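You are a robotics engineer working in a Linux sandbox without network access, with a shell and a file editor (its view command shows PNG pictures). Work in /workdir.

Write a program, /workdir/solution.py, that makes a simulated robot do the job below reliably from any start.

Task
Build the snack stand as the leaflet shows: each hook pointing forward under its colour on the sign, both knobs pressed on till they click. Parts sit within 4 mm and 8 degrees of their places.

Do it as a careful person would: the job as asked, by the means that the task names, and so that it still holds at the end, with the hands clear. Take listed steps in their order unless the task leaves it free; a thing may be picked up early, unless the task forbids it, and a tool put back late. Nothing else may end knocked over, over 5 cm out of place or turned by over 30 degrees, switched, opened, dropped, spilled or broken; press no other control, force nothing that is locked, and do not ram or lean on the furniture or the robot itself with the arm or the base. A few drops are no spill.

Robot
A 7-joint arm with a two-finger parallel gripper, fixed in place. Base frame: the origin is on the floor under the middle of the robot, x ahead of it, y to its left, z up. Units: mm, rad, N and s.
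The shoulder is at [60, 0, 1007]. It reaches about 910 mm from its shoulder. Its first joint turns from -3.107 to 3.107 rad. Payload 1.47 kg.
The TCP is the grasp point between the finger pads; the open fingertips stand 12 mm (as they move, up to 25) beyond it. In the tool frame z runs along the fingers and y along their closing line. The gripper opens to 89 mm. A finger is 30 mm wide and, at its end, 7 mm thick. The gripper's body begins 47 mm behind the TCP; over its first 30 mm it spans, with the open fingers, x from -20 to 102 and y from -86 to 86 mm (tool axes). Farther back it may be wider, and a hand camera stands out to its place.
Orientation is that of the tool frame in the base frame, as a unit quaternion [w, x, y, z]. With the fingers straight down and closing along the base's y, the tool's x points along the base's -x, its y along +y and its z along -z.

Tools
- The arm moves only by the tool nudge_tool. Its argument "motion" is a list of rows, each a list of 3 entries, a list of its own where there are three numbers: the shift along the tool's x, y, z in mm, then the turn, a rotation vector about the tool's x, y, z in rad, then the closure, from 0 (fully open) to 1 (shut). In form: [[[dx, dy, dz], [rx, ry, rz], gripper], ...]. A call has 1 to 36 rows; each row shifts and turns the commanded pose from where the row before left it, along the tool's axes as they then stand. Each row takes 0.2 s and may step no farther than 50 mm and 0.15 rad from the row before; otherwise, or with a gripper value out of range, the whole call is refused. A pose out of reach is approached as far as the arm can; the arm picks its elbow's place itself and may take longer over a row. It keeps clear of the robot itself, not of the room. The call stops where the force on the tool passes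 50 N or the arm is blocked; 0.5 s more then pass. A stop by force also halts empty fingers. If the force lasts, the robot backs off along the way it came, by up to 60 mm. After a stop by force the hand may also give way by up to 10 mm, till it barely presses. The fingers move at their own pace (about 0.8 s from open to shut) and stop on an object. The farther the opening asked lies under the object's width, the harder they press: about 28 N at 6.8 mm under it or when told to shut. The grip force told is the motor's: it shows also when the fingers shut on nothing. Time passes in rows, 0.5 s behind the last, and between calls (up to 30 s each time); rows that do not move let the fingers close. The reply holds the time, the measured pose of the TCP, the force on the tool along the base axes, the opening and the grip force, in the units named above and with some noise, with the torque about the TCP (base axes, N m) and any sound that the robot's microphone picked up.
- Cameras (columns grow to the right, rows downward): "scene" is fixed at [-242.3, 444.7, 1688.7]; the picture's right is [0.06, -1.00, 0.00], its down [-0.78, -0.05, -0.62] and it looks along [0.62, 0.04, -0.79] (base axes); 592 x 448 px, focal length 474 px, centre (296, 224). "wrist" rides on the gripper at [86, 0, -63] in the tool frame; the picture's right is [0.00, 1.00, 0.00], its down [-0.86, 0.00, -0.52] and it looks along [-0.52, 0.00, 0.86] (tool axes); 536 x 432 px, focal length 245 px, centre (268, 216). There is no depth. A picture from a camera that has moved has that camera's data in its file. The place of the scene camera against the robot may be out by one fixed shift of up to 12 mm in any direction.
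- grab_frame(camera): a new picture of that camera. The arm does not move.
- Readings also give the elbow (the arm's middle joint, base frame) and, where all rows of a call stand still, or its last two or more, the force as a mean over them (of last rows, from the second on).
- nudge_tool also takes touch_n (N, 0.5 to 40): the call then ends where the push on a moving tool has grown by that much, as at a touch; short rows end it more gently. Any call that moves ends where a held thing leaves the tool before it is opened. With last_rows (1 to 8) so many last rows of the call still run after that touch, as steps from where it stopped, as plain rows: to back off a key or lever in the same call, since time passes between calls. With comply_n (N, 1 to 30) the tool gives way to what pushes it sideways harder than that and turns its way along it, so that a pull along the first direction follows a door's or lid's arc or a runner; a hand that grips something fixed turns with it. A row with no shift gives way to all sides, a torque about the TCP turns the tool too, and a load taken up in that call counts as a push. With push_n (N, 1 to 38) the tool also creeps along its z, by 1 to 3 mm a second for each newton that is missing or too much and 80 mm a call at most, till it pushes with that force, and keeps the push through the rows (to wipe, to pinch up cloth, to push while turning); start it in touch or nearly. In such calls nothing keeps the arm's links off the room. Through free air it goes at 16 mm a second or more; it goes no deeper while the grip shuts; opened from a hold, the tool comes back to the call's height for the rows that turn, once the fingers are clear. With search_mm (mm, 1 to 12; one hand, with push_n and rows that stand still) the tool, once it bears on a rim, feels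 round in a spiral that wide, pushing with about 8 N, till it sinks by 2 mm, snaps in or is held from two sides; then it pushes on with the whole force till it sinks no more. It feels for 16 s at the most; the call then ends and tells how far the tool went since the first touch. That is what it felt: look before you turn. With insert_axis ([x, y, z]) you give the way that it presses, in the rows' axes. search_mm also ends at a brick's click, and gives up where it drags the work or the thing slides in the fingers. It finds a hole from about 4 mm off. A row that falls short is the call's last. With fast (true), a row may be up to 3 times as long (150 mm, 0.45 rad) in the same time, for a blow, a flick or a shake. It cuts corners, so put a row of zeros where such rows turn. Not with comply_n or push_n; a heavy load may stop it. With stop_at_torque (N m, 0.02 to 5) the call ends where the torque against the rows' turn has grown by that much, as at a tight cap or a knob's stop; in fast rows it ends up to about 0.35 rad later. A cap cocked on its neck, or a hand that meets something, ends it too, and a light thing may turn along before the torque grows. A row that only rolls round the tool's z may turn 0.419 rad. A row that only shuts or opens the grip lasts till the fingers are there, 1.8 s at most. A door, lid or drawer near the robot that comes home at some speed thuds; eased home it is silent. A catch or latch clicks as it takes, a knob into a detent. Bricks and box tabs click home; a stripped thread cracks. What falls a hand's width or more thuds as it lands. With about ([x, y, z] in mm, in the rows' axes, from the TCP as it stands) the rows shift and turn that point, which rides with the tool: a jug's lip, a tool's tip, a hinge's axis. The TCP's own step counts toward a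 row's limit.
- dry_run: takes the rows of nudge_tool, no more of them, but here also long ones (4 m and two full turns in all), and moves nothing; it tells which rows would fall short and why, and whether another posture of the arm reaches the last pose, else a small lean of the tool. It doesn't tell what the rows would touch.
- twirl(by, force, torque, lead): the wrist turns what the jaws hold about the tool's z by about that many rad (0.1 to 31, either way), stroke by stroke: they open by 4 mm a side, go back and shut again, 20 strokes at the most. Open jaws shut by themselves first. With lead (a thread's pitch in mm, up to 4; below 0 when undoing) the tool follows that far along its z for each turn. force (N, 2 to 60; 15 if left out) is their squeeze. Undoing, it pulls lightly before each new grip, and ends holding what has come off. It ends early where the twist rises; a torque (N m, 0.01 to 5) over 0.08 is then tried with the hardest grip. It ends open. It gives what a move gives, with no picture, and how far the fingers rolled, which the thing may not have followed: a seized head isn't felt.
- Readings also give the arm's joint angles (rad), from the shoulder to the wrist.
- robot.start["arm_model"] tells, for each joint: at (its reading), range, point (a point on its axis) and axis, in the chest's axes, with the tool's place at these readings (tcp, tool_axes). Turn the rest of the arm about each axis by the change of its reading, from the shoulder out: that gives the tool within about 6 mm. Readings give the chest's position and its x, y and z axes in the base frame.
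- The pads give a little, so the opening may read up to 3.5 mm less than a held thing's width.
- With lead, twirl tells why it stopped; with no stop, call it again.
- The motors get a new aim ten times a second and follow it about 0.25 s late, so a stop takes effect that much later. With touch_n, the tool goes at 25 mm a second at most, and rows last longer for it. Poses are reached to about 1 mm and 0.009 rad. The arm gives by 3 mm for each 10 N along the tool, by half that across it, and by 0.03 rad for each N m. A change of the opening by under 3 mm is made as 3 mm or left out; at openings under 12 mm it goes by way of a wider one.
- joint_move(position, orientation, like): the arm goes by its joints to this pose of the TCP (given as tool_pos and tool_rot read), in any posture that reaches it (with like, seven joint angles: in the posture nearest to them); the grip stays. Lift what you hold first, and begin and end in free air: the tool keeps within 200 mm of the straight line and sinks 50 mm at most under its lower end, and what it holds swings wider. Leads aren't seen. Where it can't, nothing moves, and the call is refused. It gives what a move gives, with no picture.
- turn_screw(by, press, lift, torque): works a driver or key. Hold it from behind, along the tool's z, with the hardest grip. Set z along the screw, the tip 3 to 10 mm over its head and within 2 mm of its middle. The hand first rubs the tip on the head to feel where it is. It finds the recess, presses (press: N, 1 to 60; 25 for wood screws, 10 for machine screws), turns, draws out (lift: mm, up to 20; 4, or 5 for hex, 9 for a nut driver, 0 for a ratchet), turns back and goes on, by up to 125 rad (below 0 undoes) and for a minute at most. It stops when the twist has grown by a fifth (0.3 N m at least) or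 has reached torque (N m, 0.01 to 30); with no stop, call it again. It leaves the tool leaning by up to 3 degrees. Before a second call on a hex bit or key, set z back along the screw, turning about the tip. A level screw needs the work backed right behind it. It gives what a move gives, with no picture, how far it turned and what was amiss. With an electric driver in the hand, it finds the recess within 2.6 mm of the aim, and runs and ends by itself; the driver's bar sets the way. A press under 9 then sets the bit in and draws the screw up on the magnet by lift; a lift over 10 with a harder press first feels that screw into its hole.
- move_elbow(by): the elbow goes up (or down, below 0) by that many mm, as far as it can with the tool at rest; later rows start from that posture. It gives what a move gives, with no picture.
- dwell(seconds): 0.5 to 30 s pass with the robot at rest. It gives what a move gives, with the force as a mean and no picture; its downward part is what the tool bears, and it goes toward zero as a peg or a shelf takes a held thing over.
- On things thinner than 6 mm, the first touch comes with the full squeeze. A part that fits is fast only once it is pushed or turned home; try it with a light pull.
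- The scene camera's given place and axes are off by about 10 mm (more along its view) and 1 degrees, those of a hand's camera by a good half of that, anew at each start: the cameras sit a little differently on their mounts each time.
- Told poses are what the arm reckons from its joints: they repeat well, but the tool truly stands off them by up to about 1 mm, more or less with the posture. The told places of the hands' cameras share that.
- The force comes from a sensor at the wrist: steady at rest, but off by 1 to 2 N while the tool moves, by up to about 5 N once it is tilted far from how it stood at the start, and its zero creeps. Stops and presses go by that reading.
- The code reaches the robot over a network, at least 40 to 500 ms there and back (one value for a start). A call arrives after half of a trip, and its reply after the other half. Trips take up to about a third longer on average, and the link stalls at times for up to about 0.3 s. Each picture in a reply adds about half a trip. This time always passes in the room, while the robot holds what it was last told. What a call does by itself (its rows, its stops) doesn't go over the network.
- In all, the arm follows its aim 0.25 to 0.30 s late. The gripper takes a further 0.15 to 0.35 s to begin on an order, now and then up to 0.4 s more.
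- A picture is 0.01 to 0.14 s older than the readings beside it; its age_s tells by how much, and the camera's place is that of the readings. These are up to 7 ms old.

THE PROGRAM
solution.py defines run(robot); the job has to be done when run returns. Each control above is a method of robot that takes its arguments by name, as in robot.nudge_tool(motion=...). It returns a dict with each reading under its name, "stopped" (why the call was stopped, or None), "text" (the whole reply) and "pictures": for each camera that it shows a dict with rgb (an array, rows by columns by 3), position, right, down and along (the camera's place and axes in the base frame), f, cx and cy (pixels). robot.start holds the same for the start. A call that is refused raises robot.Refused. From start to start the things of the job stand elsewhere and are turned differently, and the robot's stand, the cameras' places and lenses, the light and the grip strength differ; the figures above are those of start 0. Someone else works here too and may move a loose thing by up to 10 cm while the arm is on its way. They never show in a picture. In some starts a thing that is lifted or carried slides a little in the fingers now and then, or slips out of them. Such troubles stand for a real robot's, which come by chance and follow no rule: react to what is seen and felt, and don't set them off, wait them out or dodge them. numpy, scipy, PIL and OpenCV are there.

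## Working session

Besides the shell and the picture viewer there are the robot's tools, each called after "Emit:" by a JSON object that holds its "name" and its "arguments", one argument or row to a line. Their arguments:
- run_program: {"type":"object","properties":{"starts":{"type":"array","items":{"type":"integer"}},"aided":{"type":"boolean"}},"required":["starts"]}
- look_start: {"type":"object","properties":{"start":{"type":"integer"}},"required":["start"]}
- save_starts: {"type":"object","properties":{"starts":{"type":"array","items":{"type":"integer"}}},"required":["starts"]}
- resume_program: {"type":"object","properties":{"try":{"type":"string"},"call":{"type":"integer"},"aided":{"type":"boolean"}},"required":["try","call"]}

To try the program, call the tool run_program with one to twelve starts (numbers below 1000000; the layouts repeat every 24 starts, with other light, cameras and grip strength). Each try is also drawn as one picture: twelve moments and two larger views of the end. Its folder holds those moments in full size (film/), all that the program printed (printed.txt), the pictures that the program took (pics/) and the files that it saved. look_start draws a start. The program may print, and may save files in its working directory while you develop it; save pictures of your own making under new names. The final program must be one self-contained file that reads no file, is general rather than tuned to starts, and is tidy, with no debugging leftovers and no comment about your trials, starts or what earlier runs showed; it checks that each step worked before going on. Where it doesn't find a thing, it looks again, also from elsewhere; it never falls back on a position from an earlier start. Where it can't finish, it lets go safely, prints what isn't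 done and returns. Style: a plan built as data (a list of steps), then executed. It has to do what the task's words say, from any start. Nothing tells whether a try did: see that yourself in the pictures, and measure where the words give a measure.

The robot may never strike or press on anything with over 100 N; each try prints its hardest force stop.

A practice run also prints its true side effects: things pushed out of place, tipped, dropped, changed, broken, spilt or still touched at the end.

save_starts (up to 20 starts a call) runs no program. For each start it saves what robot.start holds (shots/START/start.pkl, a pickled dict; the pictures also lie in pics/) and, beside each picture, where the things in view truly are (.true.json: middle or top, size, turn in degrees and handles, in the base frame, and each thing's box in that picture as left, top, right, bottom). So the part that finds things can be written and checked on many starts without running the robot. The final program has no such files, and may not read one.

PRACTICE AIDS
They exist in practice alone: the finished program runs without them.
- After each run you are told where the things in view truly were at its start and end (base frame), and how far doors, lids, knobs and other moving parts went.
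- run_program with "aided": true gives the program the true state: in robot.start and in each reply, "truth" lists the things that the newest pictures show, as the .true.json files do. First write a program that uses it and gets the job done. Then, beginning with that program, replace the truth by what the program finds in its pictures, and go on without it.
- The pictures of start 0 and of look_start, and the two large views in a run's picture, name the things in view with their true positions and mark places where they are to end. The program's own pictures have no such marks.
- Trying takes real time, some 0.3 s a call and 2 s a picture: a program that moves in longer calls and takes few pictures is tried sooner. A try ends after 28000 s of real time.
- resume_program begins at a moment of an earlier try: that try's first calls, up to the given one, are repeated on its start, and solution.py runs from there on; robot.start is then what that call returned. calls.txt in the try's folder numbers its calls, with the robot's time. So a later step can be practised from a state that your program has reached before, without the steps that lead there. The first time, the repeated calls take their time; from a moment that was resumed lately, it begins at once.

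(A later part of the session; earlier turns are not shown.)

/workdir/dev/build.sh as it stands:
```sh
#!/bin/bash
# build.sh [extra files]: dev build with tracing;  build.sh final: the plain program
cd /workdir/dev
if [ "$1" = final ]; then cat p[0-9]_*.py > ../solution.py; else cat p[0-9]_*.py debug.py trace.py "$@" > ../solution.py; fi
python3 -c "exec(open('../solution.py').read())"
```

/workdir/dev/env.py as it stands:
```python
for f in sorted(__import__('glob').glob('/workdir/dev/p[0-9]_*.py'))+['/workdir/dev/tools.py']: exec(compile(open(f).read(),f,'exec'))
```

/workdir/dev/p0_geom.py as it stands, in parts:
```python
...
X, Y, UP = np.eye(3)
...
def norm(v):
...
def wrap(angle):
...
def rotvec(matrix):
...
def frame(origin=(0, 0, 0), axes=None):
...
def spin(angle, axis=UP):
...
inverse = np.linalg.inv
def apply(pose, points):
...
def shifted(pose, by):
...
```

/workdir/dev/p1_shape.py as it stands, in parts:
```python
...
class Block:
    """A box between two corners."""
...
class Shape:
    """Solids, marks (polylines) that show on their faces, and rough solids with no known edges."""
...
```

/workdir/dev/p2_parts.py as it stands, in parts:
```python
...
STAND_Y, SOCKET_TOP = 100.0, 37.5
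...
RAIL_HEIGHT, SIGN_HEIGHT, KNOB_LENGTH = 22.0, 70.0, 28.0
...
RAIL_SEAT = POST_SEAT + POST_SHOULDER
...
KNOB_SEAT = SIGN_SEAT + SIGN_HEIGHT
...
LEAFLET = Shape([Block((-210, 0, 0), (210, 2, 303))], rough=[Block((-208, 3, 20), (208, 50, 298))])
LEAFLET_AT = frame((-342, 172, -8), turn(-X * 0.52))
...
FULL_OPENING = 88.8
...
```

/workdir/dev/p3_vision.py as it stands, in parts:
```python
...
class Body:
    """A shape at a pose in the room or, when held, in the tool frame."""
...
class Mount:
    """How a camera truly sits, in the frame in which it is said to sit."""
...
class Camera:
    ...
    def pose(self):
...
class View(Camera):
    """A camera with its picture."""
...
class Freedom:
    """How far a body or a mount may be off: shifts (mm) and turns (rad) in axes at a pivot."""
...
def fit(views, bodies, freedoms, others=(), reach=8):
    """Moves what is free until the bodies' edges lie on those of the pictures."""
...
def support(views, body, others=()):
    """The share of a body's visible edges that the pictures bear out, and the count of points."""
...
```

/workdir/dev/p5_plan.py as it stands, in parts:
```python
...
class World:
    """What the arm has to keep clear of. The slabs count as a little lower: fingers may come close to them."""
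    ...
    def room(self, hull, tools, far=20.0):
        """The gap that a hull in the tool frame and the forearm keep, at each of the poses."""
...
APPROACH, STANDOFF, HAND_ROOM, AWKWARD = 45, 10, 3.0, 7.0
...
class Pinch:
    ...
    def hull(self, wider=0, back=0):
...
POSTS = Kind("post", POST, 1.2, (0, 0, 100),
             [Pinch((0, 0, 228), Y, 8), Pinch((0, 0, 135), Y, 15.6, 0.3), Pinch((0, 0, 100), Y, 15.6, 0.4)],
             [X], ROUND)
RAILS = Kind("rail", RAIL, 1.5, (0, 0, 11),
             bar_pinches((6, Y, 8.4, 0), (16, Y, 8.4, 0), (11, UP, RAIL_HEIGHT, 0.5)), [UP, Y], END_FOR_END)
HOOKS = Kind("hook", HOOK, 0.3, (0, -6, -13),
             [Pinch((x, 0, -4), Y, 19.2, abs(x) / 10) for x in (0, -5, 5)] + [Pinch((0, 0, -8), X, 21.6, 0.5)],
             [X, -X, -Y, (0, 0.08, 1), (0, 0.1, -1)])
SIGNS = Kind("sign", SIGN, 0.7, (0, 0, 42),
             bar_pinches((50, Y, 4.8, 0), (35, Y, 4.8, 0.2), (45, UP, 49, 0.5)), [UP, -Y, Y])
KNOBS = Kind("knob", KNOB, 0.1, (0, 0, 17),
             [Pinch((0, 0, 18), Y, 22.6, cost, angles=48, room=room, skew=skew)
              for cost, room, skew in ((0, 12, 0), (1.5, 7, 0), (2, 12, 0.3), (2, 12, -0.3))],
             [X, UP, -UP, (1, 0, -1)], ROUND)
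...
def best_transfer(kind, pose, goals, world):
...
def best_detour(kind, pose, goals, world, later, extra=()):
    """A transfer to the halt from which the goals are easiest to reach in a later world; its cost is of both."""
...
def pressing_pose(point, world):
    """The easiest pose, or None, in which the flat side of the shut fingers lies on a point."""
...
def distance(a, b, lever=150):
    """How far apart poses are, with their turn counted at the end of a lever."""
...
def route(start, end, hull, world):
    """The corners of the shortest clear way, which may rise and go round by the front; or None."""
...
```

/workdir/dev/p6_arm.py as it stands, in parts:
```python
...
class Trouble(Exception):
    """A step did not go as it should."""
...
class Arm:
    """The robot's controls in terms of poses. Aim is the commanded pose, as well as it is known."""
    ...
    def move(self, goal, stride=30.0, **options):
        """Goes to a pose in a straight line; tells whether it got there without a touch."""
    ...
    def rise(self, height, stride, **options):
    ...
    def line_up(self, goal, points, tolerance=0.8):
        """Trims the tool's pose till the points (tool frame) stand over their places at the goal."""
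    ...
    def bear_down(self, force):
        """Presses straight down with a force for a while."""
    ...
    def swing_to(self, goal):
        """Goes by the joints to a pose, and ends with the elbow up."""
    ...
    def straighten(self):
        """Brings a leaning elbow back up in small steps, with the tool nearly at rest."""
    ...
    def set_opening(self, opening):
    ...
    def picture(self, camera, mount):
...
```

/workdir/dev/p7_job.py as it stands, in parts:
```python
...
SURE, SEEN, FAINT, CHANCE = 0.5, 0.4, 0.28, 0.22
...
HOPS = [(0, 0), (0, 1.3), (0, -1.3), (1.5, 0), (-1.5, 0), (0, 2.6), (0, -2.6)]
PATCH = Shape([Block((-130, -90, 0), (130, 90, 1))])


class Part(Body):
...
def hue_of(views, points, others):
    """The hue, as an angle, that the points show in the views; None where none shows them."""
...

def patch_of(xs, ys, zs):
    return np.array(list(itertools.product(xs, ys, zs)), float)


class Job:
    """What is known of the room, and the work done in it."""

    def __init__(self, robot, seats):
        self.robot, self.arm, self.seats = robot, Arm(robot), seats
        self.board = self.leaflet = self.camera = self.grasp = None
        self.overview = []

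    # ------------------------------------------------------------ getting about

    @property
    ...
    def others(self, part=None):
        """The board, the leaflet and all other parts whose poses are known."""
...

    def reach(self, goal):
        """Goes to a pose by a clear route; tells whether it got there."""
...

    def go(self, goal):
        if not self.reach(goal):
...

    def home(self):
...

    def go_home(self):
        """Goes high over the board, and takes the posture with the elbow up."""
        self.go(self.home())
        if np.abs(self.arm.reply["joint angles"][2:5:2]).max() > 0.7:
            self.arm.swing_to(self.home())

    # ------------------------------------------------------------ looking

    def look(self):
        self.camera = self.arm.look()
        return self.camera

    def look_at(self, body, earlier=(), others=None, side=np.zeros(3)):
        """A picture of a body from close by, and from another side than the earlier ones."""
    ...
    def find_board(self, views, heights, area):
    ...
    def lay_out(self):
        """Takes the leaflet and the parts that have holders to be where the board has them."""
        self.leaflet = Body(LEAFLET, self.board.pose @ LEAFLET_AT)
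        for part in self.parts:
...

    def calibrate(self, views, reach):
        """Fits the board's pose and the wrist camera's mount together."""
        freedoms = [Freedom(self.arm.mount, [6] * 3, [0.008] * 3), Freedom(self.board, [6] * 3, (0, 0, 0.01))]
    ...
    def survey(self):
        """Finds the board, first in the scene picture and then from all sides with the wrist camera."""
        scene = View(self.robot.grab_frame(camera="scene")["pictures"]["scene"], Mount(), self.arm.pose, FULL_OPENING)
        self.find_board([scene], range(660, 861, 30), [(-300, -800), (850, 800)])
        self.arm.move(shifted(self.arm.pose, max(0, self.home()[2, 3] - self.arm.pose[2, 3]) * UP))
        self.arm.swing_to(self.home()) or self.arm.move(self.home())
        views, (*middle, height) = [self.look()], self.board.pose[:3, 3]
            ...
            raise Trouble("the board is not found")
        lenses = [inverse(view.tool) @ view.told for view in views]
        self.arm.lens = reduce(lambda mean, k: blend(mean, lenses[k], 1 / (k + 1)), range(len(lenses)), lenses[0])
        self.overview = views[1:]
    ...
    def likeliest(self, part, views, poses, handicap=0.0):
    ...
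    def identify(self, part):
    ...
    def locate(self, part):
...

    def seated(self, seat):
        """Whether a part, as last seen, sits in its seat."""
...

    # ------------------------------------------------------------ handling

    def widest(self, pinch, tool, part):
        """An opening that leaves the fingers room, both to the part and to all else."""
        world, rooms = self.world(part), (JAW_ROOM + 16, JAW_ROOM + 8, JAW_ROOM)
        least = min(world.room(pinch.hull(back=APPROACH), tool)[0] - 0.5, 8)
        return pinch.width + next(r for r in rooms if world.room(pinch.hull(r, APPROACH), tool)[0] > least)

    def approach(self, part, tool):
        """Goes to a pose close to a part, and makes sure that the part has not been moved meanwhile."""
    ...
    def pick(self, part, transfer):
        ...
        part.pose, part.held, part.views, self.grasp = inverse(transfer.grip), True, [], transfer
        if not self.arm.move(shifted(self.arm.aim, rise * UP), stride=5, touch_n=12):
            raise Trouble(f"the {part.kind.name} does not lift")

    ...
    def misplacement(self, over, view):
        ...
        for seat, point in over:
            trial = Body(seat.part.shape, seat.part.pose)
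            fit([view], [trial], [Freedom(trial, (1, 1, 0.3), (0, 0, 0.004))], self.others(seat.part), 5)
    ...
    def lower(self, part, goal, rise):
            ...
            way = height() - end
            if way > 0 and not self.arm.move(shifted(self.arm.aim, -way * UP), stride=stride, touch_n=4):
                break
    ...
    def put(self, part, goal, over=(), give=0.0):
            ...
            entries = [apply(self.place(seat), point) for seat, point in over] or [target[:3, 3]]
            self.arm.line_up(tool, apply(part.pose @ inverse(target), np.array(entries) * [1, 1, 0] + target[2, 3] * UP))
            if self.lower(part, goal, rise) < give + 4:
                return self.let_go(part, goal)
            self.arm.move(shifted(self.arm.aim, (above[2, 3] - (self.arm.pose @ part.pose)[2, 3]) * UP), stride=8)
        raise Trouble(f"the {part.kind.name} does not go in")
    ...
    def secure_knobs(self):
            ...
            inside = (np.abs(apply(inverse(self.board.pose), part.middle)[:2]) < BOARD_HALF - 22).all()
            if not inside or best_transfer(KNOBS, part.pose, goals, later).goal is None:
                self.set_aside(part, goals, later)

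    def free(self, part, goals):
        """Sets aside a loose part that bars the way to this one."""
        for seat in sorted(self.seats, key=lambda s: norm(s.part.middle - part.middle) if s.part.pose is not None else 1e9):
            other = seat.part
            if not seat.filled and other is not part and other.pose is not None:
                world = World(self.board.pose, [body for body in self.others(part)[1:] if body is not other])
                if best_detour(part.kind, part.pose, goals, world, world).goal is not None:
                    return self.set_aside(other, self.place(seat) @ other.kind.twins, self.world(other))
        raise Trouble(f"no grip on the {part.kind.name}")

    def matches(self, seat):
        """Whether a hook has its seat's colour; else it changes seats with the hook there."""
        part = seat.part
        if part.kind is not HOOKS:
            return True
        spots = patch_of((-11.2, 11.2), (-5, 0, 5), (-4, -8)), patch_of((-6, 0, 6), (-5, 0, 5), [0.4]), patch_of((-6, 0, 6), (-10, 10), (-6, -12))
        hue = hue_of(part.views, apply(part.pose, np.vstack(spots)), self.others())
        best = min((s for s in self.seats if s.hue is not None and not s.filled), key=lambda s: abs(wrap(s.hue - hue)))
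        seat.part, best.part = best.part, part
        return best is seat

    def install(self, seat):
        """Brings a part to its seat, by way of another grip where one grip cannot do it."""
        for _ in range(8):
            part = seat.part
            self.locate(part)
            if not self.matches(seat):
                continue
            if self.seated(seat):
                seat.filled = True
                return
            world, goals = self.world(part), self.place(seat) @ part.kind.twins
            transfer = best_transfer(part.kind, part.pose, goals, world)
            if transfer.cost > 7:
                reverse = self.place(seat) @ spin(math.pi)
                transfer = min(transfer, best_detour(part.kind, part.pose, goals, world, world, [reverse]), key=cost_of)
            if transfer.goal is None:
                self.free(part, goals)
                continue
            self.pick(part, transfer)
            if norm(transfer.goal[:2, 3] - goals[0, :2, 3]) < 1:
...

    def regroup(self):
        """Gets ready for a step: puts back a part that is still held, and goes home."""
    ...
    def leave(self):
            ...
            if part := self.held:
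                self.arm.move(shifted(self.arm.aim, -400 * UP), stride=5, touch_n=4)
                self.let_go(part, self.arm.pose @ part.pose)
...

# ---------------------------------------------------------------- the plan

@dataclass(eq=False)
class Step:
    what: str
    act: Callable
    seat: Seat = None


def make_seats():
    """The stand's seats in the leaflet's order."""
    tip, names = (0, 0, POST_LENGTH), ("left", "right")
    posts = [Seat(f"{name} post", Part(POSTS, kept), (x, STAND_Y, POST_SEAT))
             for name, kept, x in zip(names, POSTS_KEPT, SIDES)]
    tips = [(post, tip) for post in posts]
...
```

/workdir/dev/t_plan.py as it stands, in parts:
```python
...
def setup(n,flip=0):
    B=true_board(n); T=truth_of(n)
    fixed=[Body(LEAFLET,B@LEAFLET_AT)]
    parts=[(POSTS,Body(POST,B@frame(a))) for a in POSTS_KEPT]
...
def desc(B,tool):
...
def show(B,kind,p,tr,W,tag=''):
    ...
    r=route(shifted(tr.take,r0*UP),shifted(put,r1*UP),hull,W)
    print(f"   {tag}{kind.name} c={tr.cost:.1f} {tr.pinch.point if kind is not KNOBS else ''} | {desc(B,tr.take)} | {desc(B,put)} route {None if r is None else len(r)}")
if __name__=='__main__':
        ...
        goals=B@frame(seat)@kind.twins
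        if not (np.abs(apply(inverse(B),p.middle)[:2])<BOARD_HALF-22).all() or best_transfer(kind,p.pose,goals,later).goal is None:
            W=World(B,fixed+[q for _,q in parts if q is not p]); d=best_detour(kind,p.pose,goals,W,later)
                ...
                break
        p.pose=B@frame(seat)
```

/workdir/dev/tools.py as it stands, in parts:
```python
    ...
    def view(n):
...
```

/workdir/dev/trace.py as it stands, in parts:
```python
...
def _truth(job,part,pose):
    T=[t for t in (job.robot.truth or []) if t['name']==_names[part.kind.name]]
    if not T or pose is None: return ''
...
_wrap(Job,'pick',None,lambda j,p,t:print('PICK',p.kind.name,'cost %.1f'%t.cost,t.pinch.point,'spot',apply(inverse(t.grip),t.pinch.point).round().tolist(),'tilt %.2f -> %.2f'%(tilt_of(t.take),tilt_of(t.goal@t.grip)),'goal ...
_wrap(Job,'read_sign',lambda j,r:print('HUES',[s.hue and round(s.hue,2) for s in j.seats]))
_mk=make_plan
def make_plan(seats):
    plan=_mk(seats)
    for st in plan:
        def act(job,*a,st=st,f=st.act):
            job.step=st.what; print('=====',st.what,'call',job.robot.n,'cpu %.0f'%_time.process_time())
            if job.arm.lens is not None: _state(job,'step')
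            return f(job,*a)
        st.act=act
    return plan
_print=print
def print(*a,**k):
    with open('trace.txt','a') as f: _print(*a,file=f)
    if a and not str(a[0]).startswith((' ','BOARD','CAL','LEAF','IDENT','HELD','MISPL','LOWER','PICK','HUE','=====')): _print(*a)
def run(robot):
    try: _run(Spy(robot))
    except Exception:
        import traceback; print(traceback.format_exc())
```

```bash
cd /workdir/dev; cat > /tmp/sub.py <<'EOF'
def sub(f,*pairs):
    f='/workdir/dev/'+f; s=open(f).read()
    for a,b in pairs:
        assert s.count(a)==1,(f,s.count(a),a)
        s=s.replace(a,b)
    open(f,'w').write(s)
def cut(f,start,end,new):
    """replace from the start marker up to (not including) the end marker"""
    f='/workdir/dev/'+f; s=open(f).read()
    assert s.count(start)==1,(s.count(start),start)
    i=s.index(start); j=s.index(end,i+len(start)) if end else len(s)
    open(f,'w').write(s[:i]+new+s[j:])
EOF
python3 - <<'EOF'
exec(open('/tmp/sub.py').read())
F='p7_job.py'
sub(F,("""PATCH = Shape([Block((-130, -90, 0), (130, 90, 1))])
""","""PATCH = Shape([Block((-130, -90, 0), (130, 90, 1))])
STAND_FRONT = Shape([Block((-135, STAND_Y - 20, RAIL_SEAT), (135, STAND_Y - 19, KNOB_SEAT))])
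"""),
("""def patch_of(xs, ys, zs):
    return np.array(list(itertools.product(xs, ys, zs)), float)
""","""def patch_of(xs, ys, zs):
    return np.array(list(itertools.product(xs, ys, zs)), float)


HOOK_FACES = np.vstack([patch_of((-11.2, 11.2), (-5, 0, 5), (-4, -8)), patch_of((-6, 0, 6), (-5, 0, 5), [0.4]),
                        patch_of((-6, 0, 6), (-10, 10), (-6, -12))])
"""),
("""        self.overview = []

    # ------------------------------------------------------------ getting about
""","""        self.leaflet_at, self.overview = LEAFLET_AT, []

    # ------------------------------------------------------------ getting about
"""))
cut(F,"    def reach(self, goal):","    def go(self, goal):",'''    def travel(self, goal):
        """Goes to a pose by a clear route; tells whether there was one."""
        hand, world = self.hand(), self.world()
        corners = route(self.arm.pose, goal, hand, world)
        for corner in corners or ():
            if world.room(hand, self.arm.pose)[0] > 15:
                self.arm.straighten()
            self.arm.move(corner)
        return corners is not None

    def reach(self, goal):
        """Goes to a pose, by way of home if the joints have to be unwound; tells whether it got there."""
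        for attempt in range(3):
            if attempt > 1 or (self.arm.twist > 1.5 and not self.held):
                self.go_home()
            with suppress(FellShort):
                return self.travel(goal)
        return False

''')
cut(F,"    def go_home(self):","    # ------------------------------------------------------------ looking",'''    def go_home(self):
        """Goes high over the board, and takes the posture with the elbow up."""
        for _ in range(3):
            with suppress(FellShort):
                if self.travel(self.home()):
                    break
                self.arm.rise(20, 5, touch_n=4)
        if self.arm.twist > 0.7 and self.world().room(self.hand(), self.arm.pose, 50)[0] >= 50:
            self.arm.swing_to(self.home())

''')
sub(F,("self.leaflet = Body(LEAFLET, self.board.pose @ LEAFLET_AT)","self.leaflet = Body(LEAFLET, self.board.pose @ self.leaflet_at)"),
("""    def calibrate(self, views, reach):
""","""    def find_leaflet(self, views):
        for slack in (15, 4):
            freedom = Freedom(self.leaflet, (slack, slack / 3, 0), (0, 0, 0.015), axes=self.board.pose[:3, :3])
            fit(views, [self.leaflet], [freedom], [self.board], slack + 2)
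        self.leaflet_at = inverse(self.board.pose) @ self.leaflet.pose

    def calibrate(self, views, reach):
"""),
("""        scene = View(self.robot.grab_frame(camera="scene")["pictures"]["scene"], Mount(), self.arm.pose, FULL_OPENING)
        self.find_board([scene], range(660, 861, 30), [(-300, -800), (850, 800)])
        self.arm.move(shifted(self.arm.pose, max(0, self.home()[2, 3] - self.arm.pose[2, 3]) * UP))
""","""        scene = self.arm.picture("scene", Mount())
        self.find_board([scene], range(660, 861, 30), [(-300, -800), (850, 800)])
        self.find_leaflet([scene])
        self.arm.rise(max(0, self.home()[2, 3] - self.arm.pose[2, 3]), 30)
"""),
("""        lenses = [inverse(view.tool) @ view.told for view in views]
""","""        fit([scene], [self.board], [Freedom(scene.mount, [10] * 3, [0.015] * 3)], self.others(), 20)
        self.find_leaflet([scene, *views])
        lenses = [inverse(view.tool) @ view.told for view in views]
"""),
("self.robot, self.arm, self.seats = robot, Arm(robot), seats","self.arm, self.seats = Arm(robot), seats"))
cut(F,"    def seated(self, seat):","    # ------------------------------------------------------------ handling",'''    def facing(self, seat):
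        """Of the poses that look alike for a seat's part, the one that is most as the seat has it."""
        poses = seat.part.pose @ seat.part.kind.twins
        return poses[distance(self.place(seat), poses).argmin()]

    def seated(self, seat):
        """Whether a part, as last seen, sits in its seat."""
        off = inverse(self.place(seat)) @ self.facing(seat)
        off[2, 3] -= np.clip(off[2, 3], 0, seat.give)
        return norm(off[:3, 3]) < 3.2 and norm(rotvec(off)) < 0.14

    def check(self, kinds):
        """Looks some kinds of parts over; one that is out of its seat is fitted again if it lies open."""
        views, stand = [], Body(STAND_FRONT, self.board.pose)
        for _ in range(2):
            views.append(self.look_at(stand, views, side=-self.board.pose[:3, 1]))
        for seat in self.seats:
            part, known = seat.part, seat.part.pose
            if part.kind in kinds and not (self.likeliest(part, views, [known]) > SEEN and self.seated(seat)):
                part.pose, part.views = known, views
                if not (self.identify(part) and self.seated(seat)):
                    seat.filled = self.seats[-1].filled
                    part.pose = known if seat.filled else part.pose
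                    raise Trouble(f"the {seat.name} is not seen in its place")

''')
cut(F,"    def widest(self","    def approach(",'''    def widest(self, pinch, tool, part):
        """An opening that leaves the fingers room, both to the part and to all else."""
        gaps = {wider: self.world(part).room(pinch.hull(wider, APPROACH), tool, 8)[0] for wider in (0, 8, 16)}
        return pinch.width + pinch.room + max(wider for wider in gaps if gaps[wider] > gaps[0] - 0.5)

''')
sub(F,("""        if not self.arm.move(shifted(self.arm.aim, rise * UP), stride=5, touch_n=12):
""","""        self.arm.clicked = False
        if not self.arm.rise(rise, 5, touch_n=12):
"""),
("trial = Body(seat.part.shape, seat.part.pose)","trial = Body(seat.part.shape, self.facing(seat))"),
("self.arm.move(shifted(self.arm.aim, -way * UP), stride=stride, touch_n=4)","self.arm.rise(-way, stride, touch_n=4)"),
("""            self.arm.line_up(tool, apply(part.pose @ inverse(target), np.array(entries) * [1, 1, 0] + target[2, 3] * UP))
""","""            entries = np.array(entries) * [1, 1, 0] + target[2, 3] * UP
            self.arm.line_up(tool, apply(part.pose @ inverse(target), entries))
"""),
("self.arm.move(shifted(self.arm.aim, (above[2, 3] - (self.arm.pose @ part.pose)[2, 3]) * UP), stride=8)","self.arm.rise(above[2, 3] - (self.arm.pose @ part.pose)[2, 3], 8)"),
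("best_transfer(KNOBS, part.pose, goals, later).goal is None:","best_transfer(KNOBS, part.pose, goals, later).cost > AWKWARD:"),
("self.arm.move(shifted(self.arm.aim, -400 * UP), stride=5, touch_n=4)","self.arm.rise(-400, 5, touch_n=4)"))
cut(F,"    def free(self","    def regroup(",'''    def free(self, part, goals):
        """Sets aside a loose part that bars the way to this one."""
        loose = [seat for seat in self.seats if not seat.filled and seat.part is not part and seat.part.views]
        for seat in sorted(loose, key=lambda seat: norm(seat.part.middle - part.middle)):
            world = World(self.board.pose, [body for body in self.others(part)[1:] if body is not seat.part])
            if best_detour(part.kind, part.pose, goals, world, world).goal is not None:
                return self.set_aside(seat.part, self.place(seat) @ seat.part.kind.twins, self.world(seat.part))
        raise Trouble(f"no grip on the {part.kind.name}")

    def find_for(self, seat):
        """Locates the part for a seat; hooks change seats till this one has the hook of its colour."""
        for _ in range(6):
            part = seat.part
            self.locate(part)
            if part.kind is not HOOKS:
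                return part
            hue = hue_of(part.views, apply(part.pose, HOOK_FACES), self.others())
            if hue is not None:
                empty = [other for other in self.seats if other.part.kind is HOOKS and not other.filled]
                match = min(empty, key=lambda other: abs(wrap(other.hue - hue)))
                seat.part, match.part = match.part, part
                if match is seat:
                    return part
        raise Trouble(f"no hook has the colour for the {seat.name}")

    def install(self, seat):
        """Brings a part to its seat, by way of another grip where one grip cannot do it."""
        for _ in range(5):
            part, place = self.find_for(seat), self.place(seat)
            if self.seated(seat):
                seat.filled = True
                return
            kind, world, goals = part.kind, self.world(part), place @ part.kind.twins
            transfer = best_transfer(kind, part.pose, goals, world)
            if transfer.cost > AWKWARD:
                detour = best_detour(kind, part.pose, goals, world, world, [place @ spin(math.pi)])
                transfer = min(transfer, detour, key=cost_of)
            if transfer.goal is None:
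                self.free(part, goals)
                continue
            self.pick(part, transfer)
            onto_stand = norm((transfer.goal - place)[:2, 3]) < 1
            self.put(part, transfer.goal, seat.over if onto_stand else (), seat.give)
        raise Trouble(f"the {seat.name} does not stay in its place")

    def press(self, seat):
        """Presses a knob straight down with the side of the shut fingers, harder and harder, till it clicks."""
        if not self.arm.clicked:
            tool = pressing_pose(apply(seat.part.pose, KNOB_LENGTH * UP), self.world(seat.part))
            if tool is None:
                raise Trouble(f"no way to press the {seat.name}")
            self.arm.set_opening(0)
            self.go(shifted(tool, 15 * UP))
            self.arm.line_up(shifted(tool, 15 * UP), [np.zeros(3)])
            if not self.arm.move(shifted(tool, -6 * UP), stride=1.5, touch_n=3):
                for force in (14, 22, 30, 35, 38):
                    if not self.arm.clicked:
                        self.arm.bear_down(force)
                self.arm.bear_down(1)
            self.arm.rise(20, 4)
        if not self.arm.clicked:
            self.locate(seat.part)
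            seat.filled = self.seated(seat)
            raise Trouble(f"the {seat.name} did not click")
        self.arm.clicked = False

''')
cut(F,"# ---------------------------------------------------------------- the plan","def make_seats",'''# ---------------------------------------------------------------- the plan

@dataclass(eq=False)
class Step:
    """An act of the job with its arguments. A step that gave a seat its part is undone if the part leaves."""
    what: str
    act: Callable
    args: tuple = ()
    seat: Seat = None
    tries: int = 7
    vital: bool = True


''')
cut(F,"def make_plan(",None,'''def make_plan(seats):
    def fitting(kind):
        return [Step(f"fit the {seat.name}", Job.install, (seat,), seat) for seat in seats if seat.part.kind is kind]

    def pressing(seat):
        return Step(f"press the {seat.name} on", Job.press, (seat,), seat, tries=3, vital=False)

    return [Step("find the board", Job.survey, tries=3),
            Step("find the parts", Job.take_stock, tries=3),
            Step("secure the knobs", Job.secure_knobs, vital=False),
            Step("read the sign", Job.read_sign),
            *fitting(POSTS), *fitting(RAILS), *fitting(HOOKS),
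            Step("check the hooks", Job.check, ([HOOKS],)),
            *fitting(SIGNS),
            *(step for fitted in fitting(KNOBS) for step in (fitted, pressing(fitted.seat))),
            Step("check the stand", Job.check, ([RAILS, HOOKS, SIGNS, KNOBS],), tries=2)]


def execute(job, plan):
    """Does the first step that is not done, till none is left or a vital one has no tries left."""
    done = []
    while (step := next((s for s in plan if s not in done and (s.tries > 0 or s.vital)), None)) and step.tries > 0:
        step.tries -= 1
        try:
            job.regroup()
            step.act(job, *step.args)
            done.append(step)
        except Trouble as trouble:
            print(f"{step.what}: {trouble}")
            step.tries -= 2 * isinstance(trouble, Missing)
        done = [s for s in done if not s.seat or s.seat.filled]
    job.leave()
    return [step for step in plan if step not in done]


def run(robot):
    seats = make_seats()
    undone = execute(Job(robot, seats), make_plan(seats))
    print("not done: " + ", ".join(step.what for step in undone) if undone else "the stand is built")
''')
s=open('trace.py').read().replace('job.robot','job.arm.robot').replace('j.robot','j.arm.robot')
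s=s.replace("_wrap(Job,'read_sign'","_wrap(Job,'find_leaflet',lambda j,r,v:print('LEAFLET',_rel(j,j.leaflet.pose),support(v,j.leaflet,[j.board])))\n_wrap(Job,'go_home',None,lambda j:print('HOME twist %.1f'%j.arm.twist))\n_wrap(Job,'read_sign'").replace("'HUE',","'HUE','HOME',")
open('trace.py','w').write(s)
s=open('t_plan.py').read()
s=s.replace("fixed=[Body(LEAFLET,B@LEAFLET_AT)]","fixed=[Body(LEAFLET,B@shifted(LEAFLET_AT,[{17:2.4,22:15,5:-21,6:21}.get(n,0),{17:-2.6}.get(n,0),0]))]")
s=s.replace("{tr.pinch.point if kind is not KNOBS else ''}","{tr.pinch.point if kind is not KNOBS else (tr.pinch.room,tr.pinch.skew)}").replace("later).goal is None:","later).cost>7:")
s=s.replace("        p.pose=B@frame(seat)","""        p.pose=B@frame(seat)
        if kind is KNOBS:
            t=pressing_pose(apply(p.pose,30*UP),World(B,fixed+[q for _,q in parts if q is not p])); print('      press',t is not None and desc(B,t))""")
open('t_plan.py','w').write(s)
EOF
./build.sh; (OMP_NUM_THREADS=1 python3 t_plan.py 17 117 5 22 2 12 > /tmp/a.txt &  OMP_NUM_THREADS=1 python3 t_plan.py 19 23 18 0 3 122 >/tmp/b.txt; wait); cat /tmp/a.txt /tmp/b.txt
```

```text
START 17 9 [357. 400. 749.]
   early knob c=4.2 (12, 0) | [143, -147, 26] tilt 0.00 roll -0.6 s=0.0 | [4, -100, 29] tilt 0.00 roll 1.6 s=0.0 route 2
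   early knob c=6.5 (12, 0.3) | [-83, 183, 17] tilt 0.00 roll -0.0 s=0.3 | [100, -96, 29] tilt 0.00 roll -0.0 s=0.0 route 2
   knob c=2.2 (12, 0) | [13, -100, 28] tilt 0.13 roll -1.6 s=0.0 | [-121, 86, 284] tilt 1.44 roll 0.3 s=0.1 route 2
      press [-122, 90, 303] tilt 1.54 roll 0.3 s=0.2
   knob c=2.2 (12, 0) | [100, -87, 28] tilt 0.13 roll 0.0 s=0.0 | [123, 86, 284] tilt 1.44 roll -0.1 s=0.1 route 4
      press [124, 89, 303] tilt 1.54 roll -0.1 s=0.3
START 117 9 [357. 400. 749.]
   early knob c=4.1 (12, 0) | [147, -141, 26] tilt 0.00 roll -0.6 s=0.0 | [-3, -97, 29] tilt 0.00 roll 0.8 s=0.0 route 2
   early knob c=7.1 (12, 0.3) | [-83, 182, 20] tilt 0.13 roll -0.0 s=0.2 | [103, -100, 32] tilt 0.00 roll -1.6 s=0.0 route 2
   knob c=2.2 (12, 0) | [-9, -91, 28] tilt 0.13 roll 0.8 s=0.0 | [-121, 86, 284] tilt 1.44 roll 0.3 s=0.1 route 3
      press [-122, 90, 303] tilt 1.54 roll 0.3 s=0.2
   knob c=2.3 (12, 0) | [87, -100, 28] tilt 0.13 roll 1.6 s=0.0 | [123, 86, 284] tilt 1.44 roll -0.1 s=0.1 route 2
      press [124, 89, 303] tilt 1.54 roll -0.1 s=0.3
START 5 9 [428. 329. 749.]
   early knob c=7.0 (7, 0) | [171, -190, 20] tilt 0.12 roll 1.0 s=0.0 | [99, -99, 33] tilt 0.65 roll 0.8 s=0.2 route 2
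   knob c=3.1 (12, 0) | [-15, -130, 28] tilt 0.13 roll 2.2 s=0.2 | [-123, 83, 285] tilt 1.44 roll 0.1 s=0.1 route 2
      press [-124, 89, 303] tilt 1.54 roll 0.1 s=0.3
   knob c=2.3 (12, 0) | [109, -109, 28] tilt 0.13 roll -2.4 s=0.1 | [121, 86, 284] tilt 1.44 roll -0.3 s=0.1 route 2
      press [122, 90, 303] tilt 1.54 roll -0.3 s=0.2
START 22 9 [392. 364. 749.]
   early knob c=4.1 (12, 0) | [-224, -191, 18] tilt 0.00 roll -0.1 s=0.0 | [96, -100, 29] tilt 0.00 roll -1.6 s=0.0 route 3
   NONE rail ([-360.8, 97.2, 0.0], [0, 0, 3107])
   knob c=2.8 (12, 0) | [20, -121, 26] tilt 0.00 roll -1.3 s=0.0 | [-121, 85, 282] tilt 1.57 roll 0.3 s=0.4 route 2
      press [-122, 90, 303] tilt 1.54 roll 0.3 s=0.2
   knob c=2.3 (12, 0) | [87, -100, 28] tilt 0.13 roll 1.6 s=0.0 | [123, 86, 284] tilt 1.44 roll -0.1 s=0.1 route 2
      press [124, 89, 303] tilt 1.54 roll -0.1 s=0.3
START 2 9 [435. -70. 749.]
   early knob c=5.2 (12, 0) | [186, -162, 26] tilt 0.00 roll -0.6 s=0.1 | [96, -100, 29] tilt 0.00 roll -1.6 s=0.2 route 2
   knob c=3.9 (12, 0) | [-73, -111, 28] tilt 0.13 roll 0.1 s=0.4 | [-142, 102, 285] tilt 1.44 roll -1.7 s=0.9 route 4
      press [-118, 92, 303] tilt 1.54 roll 0.7 s=0.8
   knob c=3.0 (12, 0) | [89, -100, 29] tilt 0.00 roll -1.6 s=0.2 | [140, 96, 282] tilt 1.57 roll -1.8 s=0.8 route 2
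      press [121, 90, 303] tilt 1.54 roll -0.3 s=0.6
START 12 9 [485. -20. 749.]
   early knob c=5.3 (12, 0) | [-113, -153, 26] tilt 0.00 roll 1.3 s=0.5 | [-104, -100, 29] tilt 0.00 roll -1.6 s=0.2 route 2
   knob c=2.7 (12, 0) | [-113, -100, 28] tilt 0.13 roll 1.6 s=0.1 | [-121, 86, 284] tilt 1.44 roll 0.3 s=0.3 route 2
      press [-123, 90, 303] tilt 1.54 roll 0.2 s=0.5
   knob c=3.6 (12, 0) | [37, -143, 26] tilt 0.00 roll -0.3 s=0.5 | [140, 96, 282] tilt 1.57 roll -1.8 s=1.0 route 2
      press [121, 90, 303] tilt 1.54 roll -0.3 s=0.4
START 19 9 [435.  80. 749.]
   early knob c=6.5 (12, 0) | [165, -142, 29] tilt 0.13 roll 1.6 s=0.6 | [-4, -100, 32] tilt 0.00 roll 1.6 s=0.5 route 2
   knob c=3.4 (12, 0) | [-121, -121, 26] tilt 0.00 roll 0.9 s=0.2 | [-129, 85, 282] tilt 1.57 roll -0.3 s=0.9 route 2
      press [-121, 90, 303] tilt 1.54 roll 0.3 s=0.6
   knob c=3.1 (12, 0) | [-15, -100, 27] tilt 1.18 roll -1.6 s=1.2 | [135, 107, 287] tilt 0.39 roll -0.9 s=0.0 route 3
      press [118, 92, 303] tilt 1.54 roll -0.7 s=0.8
START 23 9 [435. 130. 749.]
   knob c=3.8 (12, 0) | [194, -117, 26] tilt 0.00 roll -1.6 s=0.7 | [-127, 85, 282] tilt 1.57 roll -0.1 s=0.8 route 4
      press [-120, 91, 303] tilt 1.54 roll 0.5 s=0.4
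   knob c=3.7 (12, 0) | [105, -116, 26] tilt 0.00 roll -1.1 s=0.8 | [140, 104, 282] tilt 1.57 roll -1.3 s=0.7 route 2
      press [120, 91, 303] tilt 1.54 roll -0.5 s=0.7
START 18 9 [286. 400. 749.]
   early knob c=4.5 (12, 0) | [156, -146, 26] tilt 0.00 roll 1.0 s=0.4 | [-3, -97, 29] tilt 0.00 roll 0.8 s=0.0 route 2
   knob c=2.2 (12, 0) | [-9, -91, 28] tilt 0.13 roll 0.8 s=0.0 | [-120, 87, 284] tilt 1.44 roll 0.4 s=0.1 route 2
      press [-121, 90, 303] tilt 1.54 roll 0.4 s=0.3
   knob c=3.2 (12, 0) | [220, -112, 26] tilt 0.00 roll -0.9 s=0.1 | [116, 88, 282] tilt 1.57 roll -0.7 s=0.8 route 2
      press [124, 89, 303] tilt 1.54 roll -0.1 s=0.4
START 0 9 [392. 435. 749.]
   early knob c=4.0 (12, 0) | [86, -52, 26] tilt 0.00 roll 0.1 s=0.0 | [-3, -97, 29] tilt 0.00 roll 0.8 s=0.0 route 2
   rail c=2.3 (-39, 0, 6) | [-305, -24, 29] tilt 0.00 roll 1.8 s=0.0 | [39, 100, 194] tilt 0.00 roll 1.6 s=0.0 route 3
   knob c=2.1 (12, 0) | [-9, -91, 28] tilt 0.13 roll 0.8 s=0.0 | [-121, 86, 284] tilt 1.44 roll 0.3 s=0.0 route 3
      press [-122, 90, 303] tilt 1.54 roll 0.3 s=0.1
   knob c=2.6 (12, 0) | [141, -47, 26] tilt 0.00 roll 0.2 s=0.0 | [123, 85, 282] tilt 1.57 roll -0.1 s=0.3 route 2
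      press [124, 89, 303] tilt 1.54 roll -0.1 s=0.2
START 3 9 [392. 364. 749.]
   NONE rail ([-334.0, 97.2, 0.0], [0, 0, 35])
   knob c=2.8 (12, 0) | [134, -102, 26] tilt 0.00 roll -1.2 s=0.0 | [-121, 85, 282] tilt 1.57 roll 0.3 s=0.4 route 3
      press [-122, 90, 303] tilt 1.54 roll 0.3 s=0.2
   knob c=3.2 (12, 0) | [82, -89, 28] tilt 0.13 roll -2.6 s=0.4 | [123, 83, 285] tilt 1.44 roll -0.1 s=0.1 route 3
      press [124, 89, 303] tilt 1.54 roll -0.1 s=0.3
START 122 9 [392. 364. 749.]
   early knob c=4.1 (12, 0) | [-223, -183, 18] tilt 0.00 roll -0.1 s=0.0 | [100, -96, 29] tilt 0.00 roll -0.0 s=0.0 route 3
   knob c=2.8 (12, 0) | [-1, -126, 26] tilt 0.00 roll 1.8 s=0.0 | [-121, 85, 282] tilt 1.57 roll 0.3 s=0.4 route 2
      press [-122, 90, 303] tilt 1.54 roll 0.3 s=0.2
   knob c=2.2 (12, 0) | [100, -87, 28] tilt 0.13 roll 0.0 s=0.0 | [123, 86, 284] tilt 1.44 roll -0.1 s=0.1 route 4
      press [124, 89, 303] tilt 1.54 roll -0.1 s=0.3
```

```bash
cd /workdir/dev; ./build.sh
```

```text
(no output)
```

Emit:
{"name": "run_program", "arguments": {
  "starts": [0,3,17,19],
  "aided": true
}}

```text
start 0: the program ran to its end; ended at 903 s after 483 calls; force stops 0; side effects: none; picture: runs/018_start0/film.png
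truly, at the start (base frame, mm): stand post middle [633.0, 350.0, 880.0], turned -45.0 degrees; stand post middle [696.0, 287.0, 880.0], turned -45.0 degrees; packet hook middle [636.0, 155.0, 778.0], turned -45.0 degrees; packet hook middle [523.0, 268.0, 778.0], turned -45.0 degrees; packet hook middle [579.0, 212.0, 778.0], turned -45.0 degrees; hook rail middle [127.0, 655.0, 760.0], turned 147.0 degrees; snack sign middle [226.0, 686.0, 784.0], turned -45.0 degrees; end knob middle [414.0, 334.0, 760.0], turned 53.0 degrees; end knob middle [453.0, 292.0, 760.0], turned 58.0 degrees
truly, at the end (base frame, mm): stand post middle [375.0, 594.0, 886.0], turned -15.0 degrees; stand post middle [552.0, 417.0, 886.0], turned -29.0 degrees; packet hook middle [375.0, 529.0, 932.0], turned -45.0 degrees; packet hook middle [430.0, 474.0, 932.0], turned -45.0 degrees; packet hook middle [486.0, 418.0, 933.0], turned -45.0 degrees; hook rail middle [463.0, 506.0, 926.0], turned 135.0 degrees; snack sign middle [463.0, 506.0, 972.0], turned -45.0 degrees; end knob middle [552.0, 417.0, 1022.0], turned -151.0 degrees; end knob middle [375.0, 594.0, 1022.0], turned -132.0 degrees; grey work board middle [392.0, 435.0, 761.0], turned -45.0 degrees; stand foot middle [433.0, 476.0, 768.0], turned -45.0 degrees
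truly, parts that move: left curtain slides from 0 (shut) to 806 (open) mm: 644.6 at the start, 644.6 to 644.6 on the way, 644.6 at the end
fit the rail: the rail does not go in
the stand is built

start 3: the program ran to its end; ended at 808 s after 405 calls; force stops 0; side effects: none; picture: runs/018_start3/film.png
truly, at the start (base frame, mm): stand post middle [633.0, 279.0, 880.0], turned -45.0 degrees; stand post middle [696.0, 216.0, 880.0], turned -45.0 degrees; packet hook middle [636.0, 84.0, 778.0], turned -45.0 degrees; packet hook middle [523.0, 197.0, 778.0], turned -45.0 degrees; packet hook middle [579.0, 141.0, 778.0], turned -45.0 degrees; hook rail middle [225.0, 669.0, 760.0], turned -43.0 degrees; snack sign middle [226.0, 615.0, 784.0], turned -45.0 degrees; end knob middle [405.0, 201.0, 760.0], turned -22.0 degrees; end knob middle [391.0, 256.0, 760.0], turned -105.0 degrees; grey work board middle [392.0, 364.0, 761.0], turned -45.0 degrees; stand foot middle [433.0, 405.0, 768.0], turned -45.0 degrees
truly, at the end (base frame, mm): stand post middle [375.0, 523.0, 886.0], turned -16.0 degrees; stand post middle [552.0, 347.0, 886.0], turned -29.0 degrees; packet hook middle [376.0, 456.0, 932.0], turned -45.0 degrees; packet hook middle [431.0, 403.0, 932.0], turned -45.0 degrees; packet hook middle [486.0, 347.0, 932.0], turned -45.0 degrees; hook rail middle [463.0, 435.0, 926.0], turned -45.0 degrees; snack sign middle [463.0, 435.0, 972.0], turned -45.0 degrees; end knob middle [552.0, 347.0, 1022.0], turned -137.0 degrees; end knob middle [375.0, 523.0, 1022.0], turned -109.0 degrees; grey work board middle [392.0, 364.0, 761.0], turned -45.0 degrees; stand foot middle [433.0, 405.0, 768.0], turned -45.0 degrees
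truly, parts that move: left curtain slides from 0 (shut) to 806 (open) mm: 644.6 at the start, 644.6 to 644.6 on the way, 644.6 at the end
the stand is built

start 17: the program ran to its end; ended at 951 s after 451 calls; force stops 0; side effects: stand knob on the floor; picture: runs/018_start17/film.png
truly, at the start (base frame, mm): stand post middle [597.0, 315.0, 880.0], turned -45.0 degrees; stand post middle [661.0, 251.0, 880.0], turned -45.0 degrees; packet hook middle [600.0, 120.0, 778.0], turned -45.0 degrees; packet hook middle [487.0, 233.0, 778.0], turned -45.0 degrees; packet hook middle [544.0, 176.0, 778.0], turned -45.0 degrees; hook rail middle [5.0, 558.0, 760.0], turned -35.0 degrees; snack sign middle [191.0, 651.0, 784.0], turned -45.0 degrees; end knob middle [358.0, 195.0, 760.0], turned -169.0 degrees; end knob middle [424.0, 586.0, 751.0], turned 27.0 degrees
truly, at the end (base frame, mm): stand post middle [339.0, 559.0, 886.0], turned -15.0 degrees; stand post middle [516.0, 382.0, 886.0], turned -30.0 degrees; packet hook middle [339.0, 494.0, 933.0], turned -45.0 degrees; packet hook middle [395.0, 438.0, 932.0], turned -45.0 degrees; packet hook middle [450.0, 382.0, 932.0], turned -45.0 degrees; hook rail middle [428.0, 470.0, 926.0], turned -45.0 degrees; snack sign middle [428.0, 471.0, 972.0], turned -45.0 degrees; end knob middle [257.0, 97.0, 11.0], turned 40.0 degrees; end knob middle [424.0, 586.0, 751.0], turned 27.0 degrees; grey work board middle [357.0, 400.0, 761.0], turned -45.0 degrees; stand foot middle [398.0, 440.0, 768.0], turned -45.0 degrees
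truly, parts that move: left curtain slides from 0 (shut) to 806 (open) mm: 644.6 at the start, 644.6 to 644.6 on the way, 644.6 at the end
fit the left knob: stopped in row 8: the held thing left the tool; the commanded pose is now the measured one
fit the left knob: no grip on the knob
fit the left knob: no grip on the knob
fit the left knob: no grip on the knob
fit the left knob: no grip on the knob
fit the left knob: no grip on the knob
fit the left knob: no grip on the knob
not done: fit the left knob, press the left knob on, fit the right knob, press the right knob on, check the stand

start 19: the program ran to its end; ended at 942 s after 464 calls; force stops 0; side effects: none; picture: runs/018_start19/film.png
truly, at the start (base frame, mm): stand post middle [545.0, -150.0, 880.0], turned -90.0 degrees; stand post middle [545.0, -240.0, 880.0], turned -90.0 degrees; packet hook middle [409.0, -290.0, 778.0], turned -90.0 degrees; packet hook middle [409.0, -130.0, 778.0], turned -90.0 degrees; packet hook middle [409.0, -210.0, 778.0], turned -90.0 degrees; hook rail middle [327.0, 408.0, 760.0], turned -87.0 degrees; snack sign middle [495.0, 375.0, 784.0], turned -90.0 degrees; end knob middle [307.0, 192.0, 760.0], turned 51.0 degrees; end knob middle [291.0, -89.0, 760.0], turned 91.0 degrees
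truly, at the end (base frame, mm): stand post middle [535.0, 205.0, 886.0], turned -59.0 degrees; stand post middle [535.0, -45.0, 886.0], turned -72.0 degrees; packet hook middle [489.0, 157.0, 932.0], turned -90.0 degrees; packet hook middle [489.0, 79.0, 932.0], turned -90.0 degrees; packet hook middle [490.0, 3.0, 933.0], turned -90.0 degrees; hook rail middle [535.0, 80.0, 926.0], turned -90.0 degrees; snack sign middle [535.0, 80.0, 972.0], turned -90.0 degrees; end knob middle [535.0, 205.0, 1022.0], turned 94.0 degrees; end knob middle [535.0, -45.0, 1022.0], turned -88.0 degrees; grey work board middle [435.0, 80.0, 761.0], turned -90.0 degrees; stand foot middle [493.0, 80.0, 768.0], turned -90.0 degrees
truly, parts that move: left curtain slides from 0 (shut) to 806 (open) mm: 644.6 at the start, 644.6 to 644.6 on the way, 644.6 at the end
fit the middle hook: stopped in row 5: the held thing left the tool; the commanded pose is now the measured one
the stand is built
```

```bash
cd /workdir; grep -v "refit\|picture\|#" runs/018_start17/trace.txt | cut -c1-200 | sed -n '/secure/,/read the sign/p;/fit the left knob call/,$p' | head -50
```

```text
===== secure the knobs call 70 cpu 31
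IDENT knob True [137.3, -155.3, 11.6] [-1622, -881, -1618] [0.54, 0.51] | est-true [0.6, 0.8, 0.1] true [144.0, -144.0, 11.0] yaw -169.0 tilt 90
PICK knob cost 4.1 (0, 0, 18) spot [0.0, 0.0, 15.0] tilt 0.00 -> 0.00 goal [9.9, -109.9, 14.2] [-614, -1482, -614]
HELD knob off 2.9 vs grip [ 1.68 -0.65 -1.76] [ -3.76 -16.55   0.84] 0.54/85 | est-true [-0.2, 1.1, 0.0] true [0.0, -99.0, 26.0] yaw -162.0 tilt 90
HELD knob off 1.1 vs grip [ 2.27 -0.76 -2.46] [ -1.78 -11.06  -7.48] 0.57/85 | est-true [-0.5, 1.5, 1.1] true [0.0, -101.0, 24.0] yaw -98.0 tilt 89
LOWERED left -1.7 of 0 [9.9, -109.7, 12.5] [-616, -1483, -611]
HOME twist 0.3
===== read the sign call 94 cpu 48
===== fit the left knob call 348 cpu 70
IDENT knob True [9.0, -112.6, 12.3] [-649, -1516, -599] [0.36, 0.37, 0.34, 0.37] | est-true [1.3, 0.2, -0.7] true [-2.0, -103.0, 12.0] yaw 179.0 tilt 90
PICK knob cost 3.1 (0, 0, 18) spot [-7.0, -0.0, 18.0] tilt 0.05 -> 1.57 goal [-125.0, 100.0, 257.5] [0, 0, 1833]
fit the left knob: stopped in row 8: the held thing left the tool; the commanded pose is now the measured one
HOME twist 0.3
IDENT knob False [-20.1, -199.8, 3.6] [-2001, -385, -2025] [] | est-true [78.8, -373.1, 1.4] true [-86.0, 178.0, 2.0] yaw 27.0 tilt 90
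HOME twist 0.1
IDENT knob False [266.1, -216.9, 9.7] [-2625, -692, -1167] [] | est-true [361.2, -390.5, -2.2] true [-86.0, 178.0, 2.0] yaw 27.0 tilt 90
IDENT knob True [-71.1, 187.6, 1.3] [433, -1553, 424] [0.39, 0.44] | est-true [2.9, 1.9, -1.5] true [-86.0, 178.0, 2.0] yaw 27.0 tilt 90
===== fit the left knob call 410 cpu 81
HOME twist 1.7
IDENT knob True [-71.2, 187.6, 1.4] [425, -1559, 423] [0.42, 0.48] | est-true [2.7, 1.9, -1.4] true [-86.0, 178.0, 2.0] yaw 27.0 tilt 90
fit the left knob: no grip on the knob
HOME twist 1.7
===== fit the left knob call 418 cpu 94
IDENT knob True [-71.3, 187.6, 1.5] [428, -1557, 438] [0.36, 0.48] | est-true [2.8, 1.8, -1.3] true [-86.0, 178.0, 2.0] yaw 27.0 tilt 90
fit the left knob: no grip on the knob
HOME twist 1.7
===== fit the left knob call 424 cpu 106
IDENT knob True [-71.2, 187.4, 1.5] [438, -1546, 438] [0.38, 0.42] | est-true [2.9, 1.6, -1.2] true [-86.0, 178.0, 2.0] yaw 27.0 tilt 90
fit the left knob: no grip on the knob
HOME twist 1.7
===== fit the left knob call 430 cpu 119
IDENT knob True [-71.4, 187.6, 1.4] [426, -1564, 419] [0.41, 0.48] | est-true [2.5, 2.0, -1.5] true [-86.0, 178.0, 2.0] yaw 27.0 tilt 90
fit the left knob: no grip on the knob
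HOME twist 1.7
===== fit the left knob call 437 cpu 131
IDENT knob True [-71.2, 187.8, 1.3] [429, -1553, 429] [0.43, 0.49] | est-true [2.8, 2.1, -1.5] true [-86.0, 178.0, 2.0] yaw 27.0 tilt 90
fit the left knob: no grip on the knob
HOME twist 1.7
===== fit the left knob call 443 cpu 143
IDENT knob True [-71.2, 187.6, 1.7] [432, -1559, 431] [0.38, 0.49] | est-true [2.9, 1.8, -1.2] true [-86.0, 178.0, 2.0] yaw 27.0 tilt 90
fit the left knob: no grip on the knob
HOME twist 1.7
HOME twist 0.5
not done: fit the left knob, press the left knob on, fit the right knob, press the right knob on, check the stand
```

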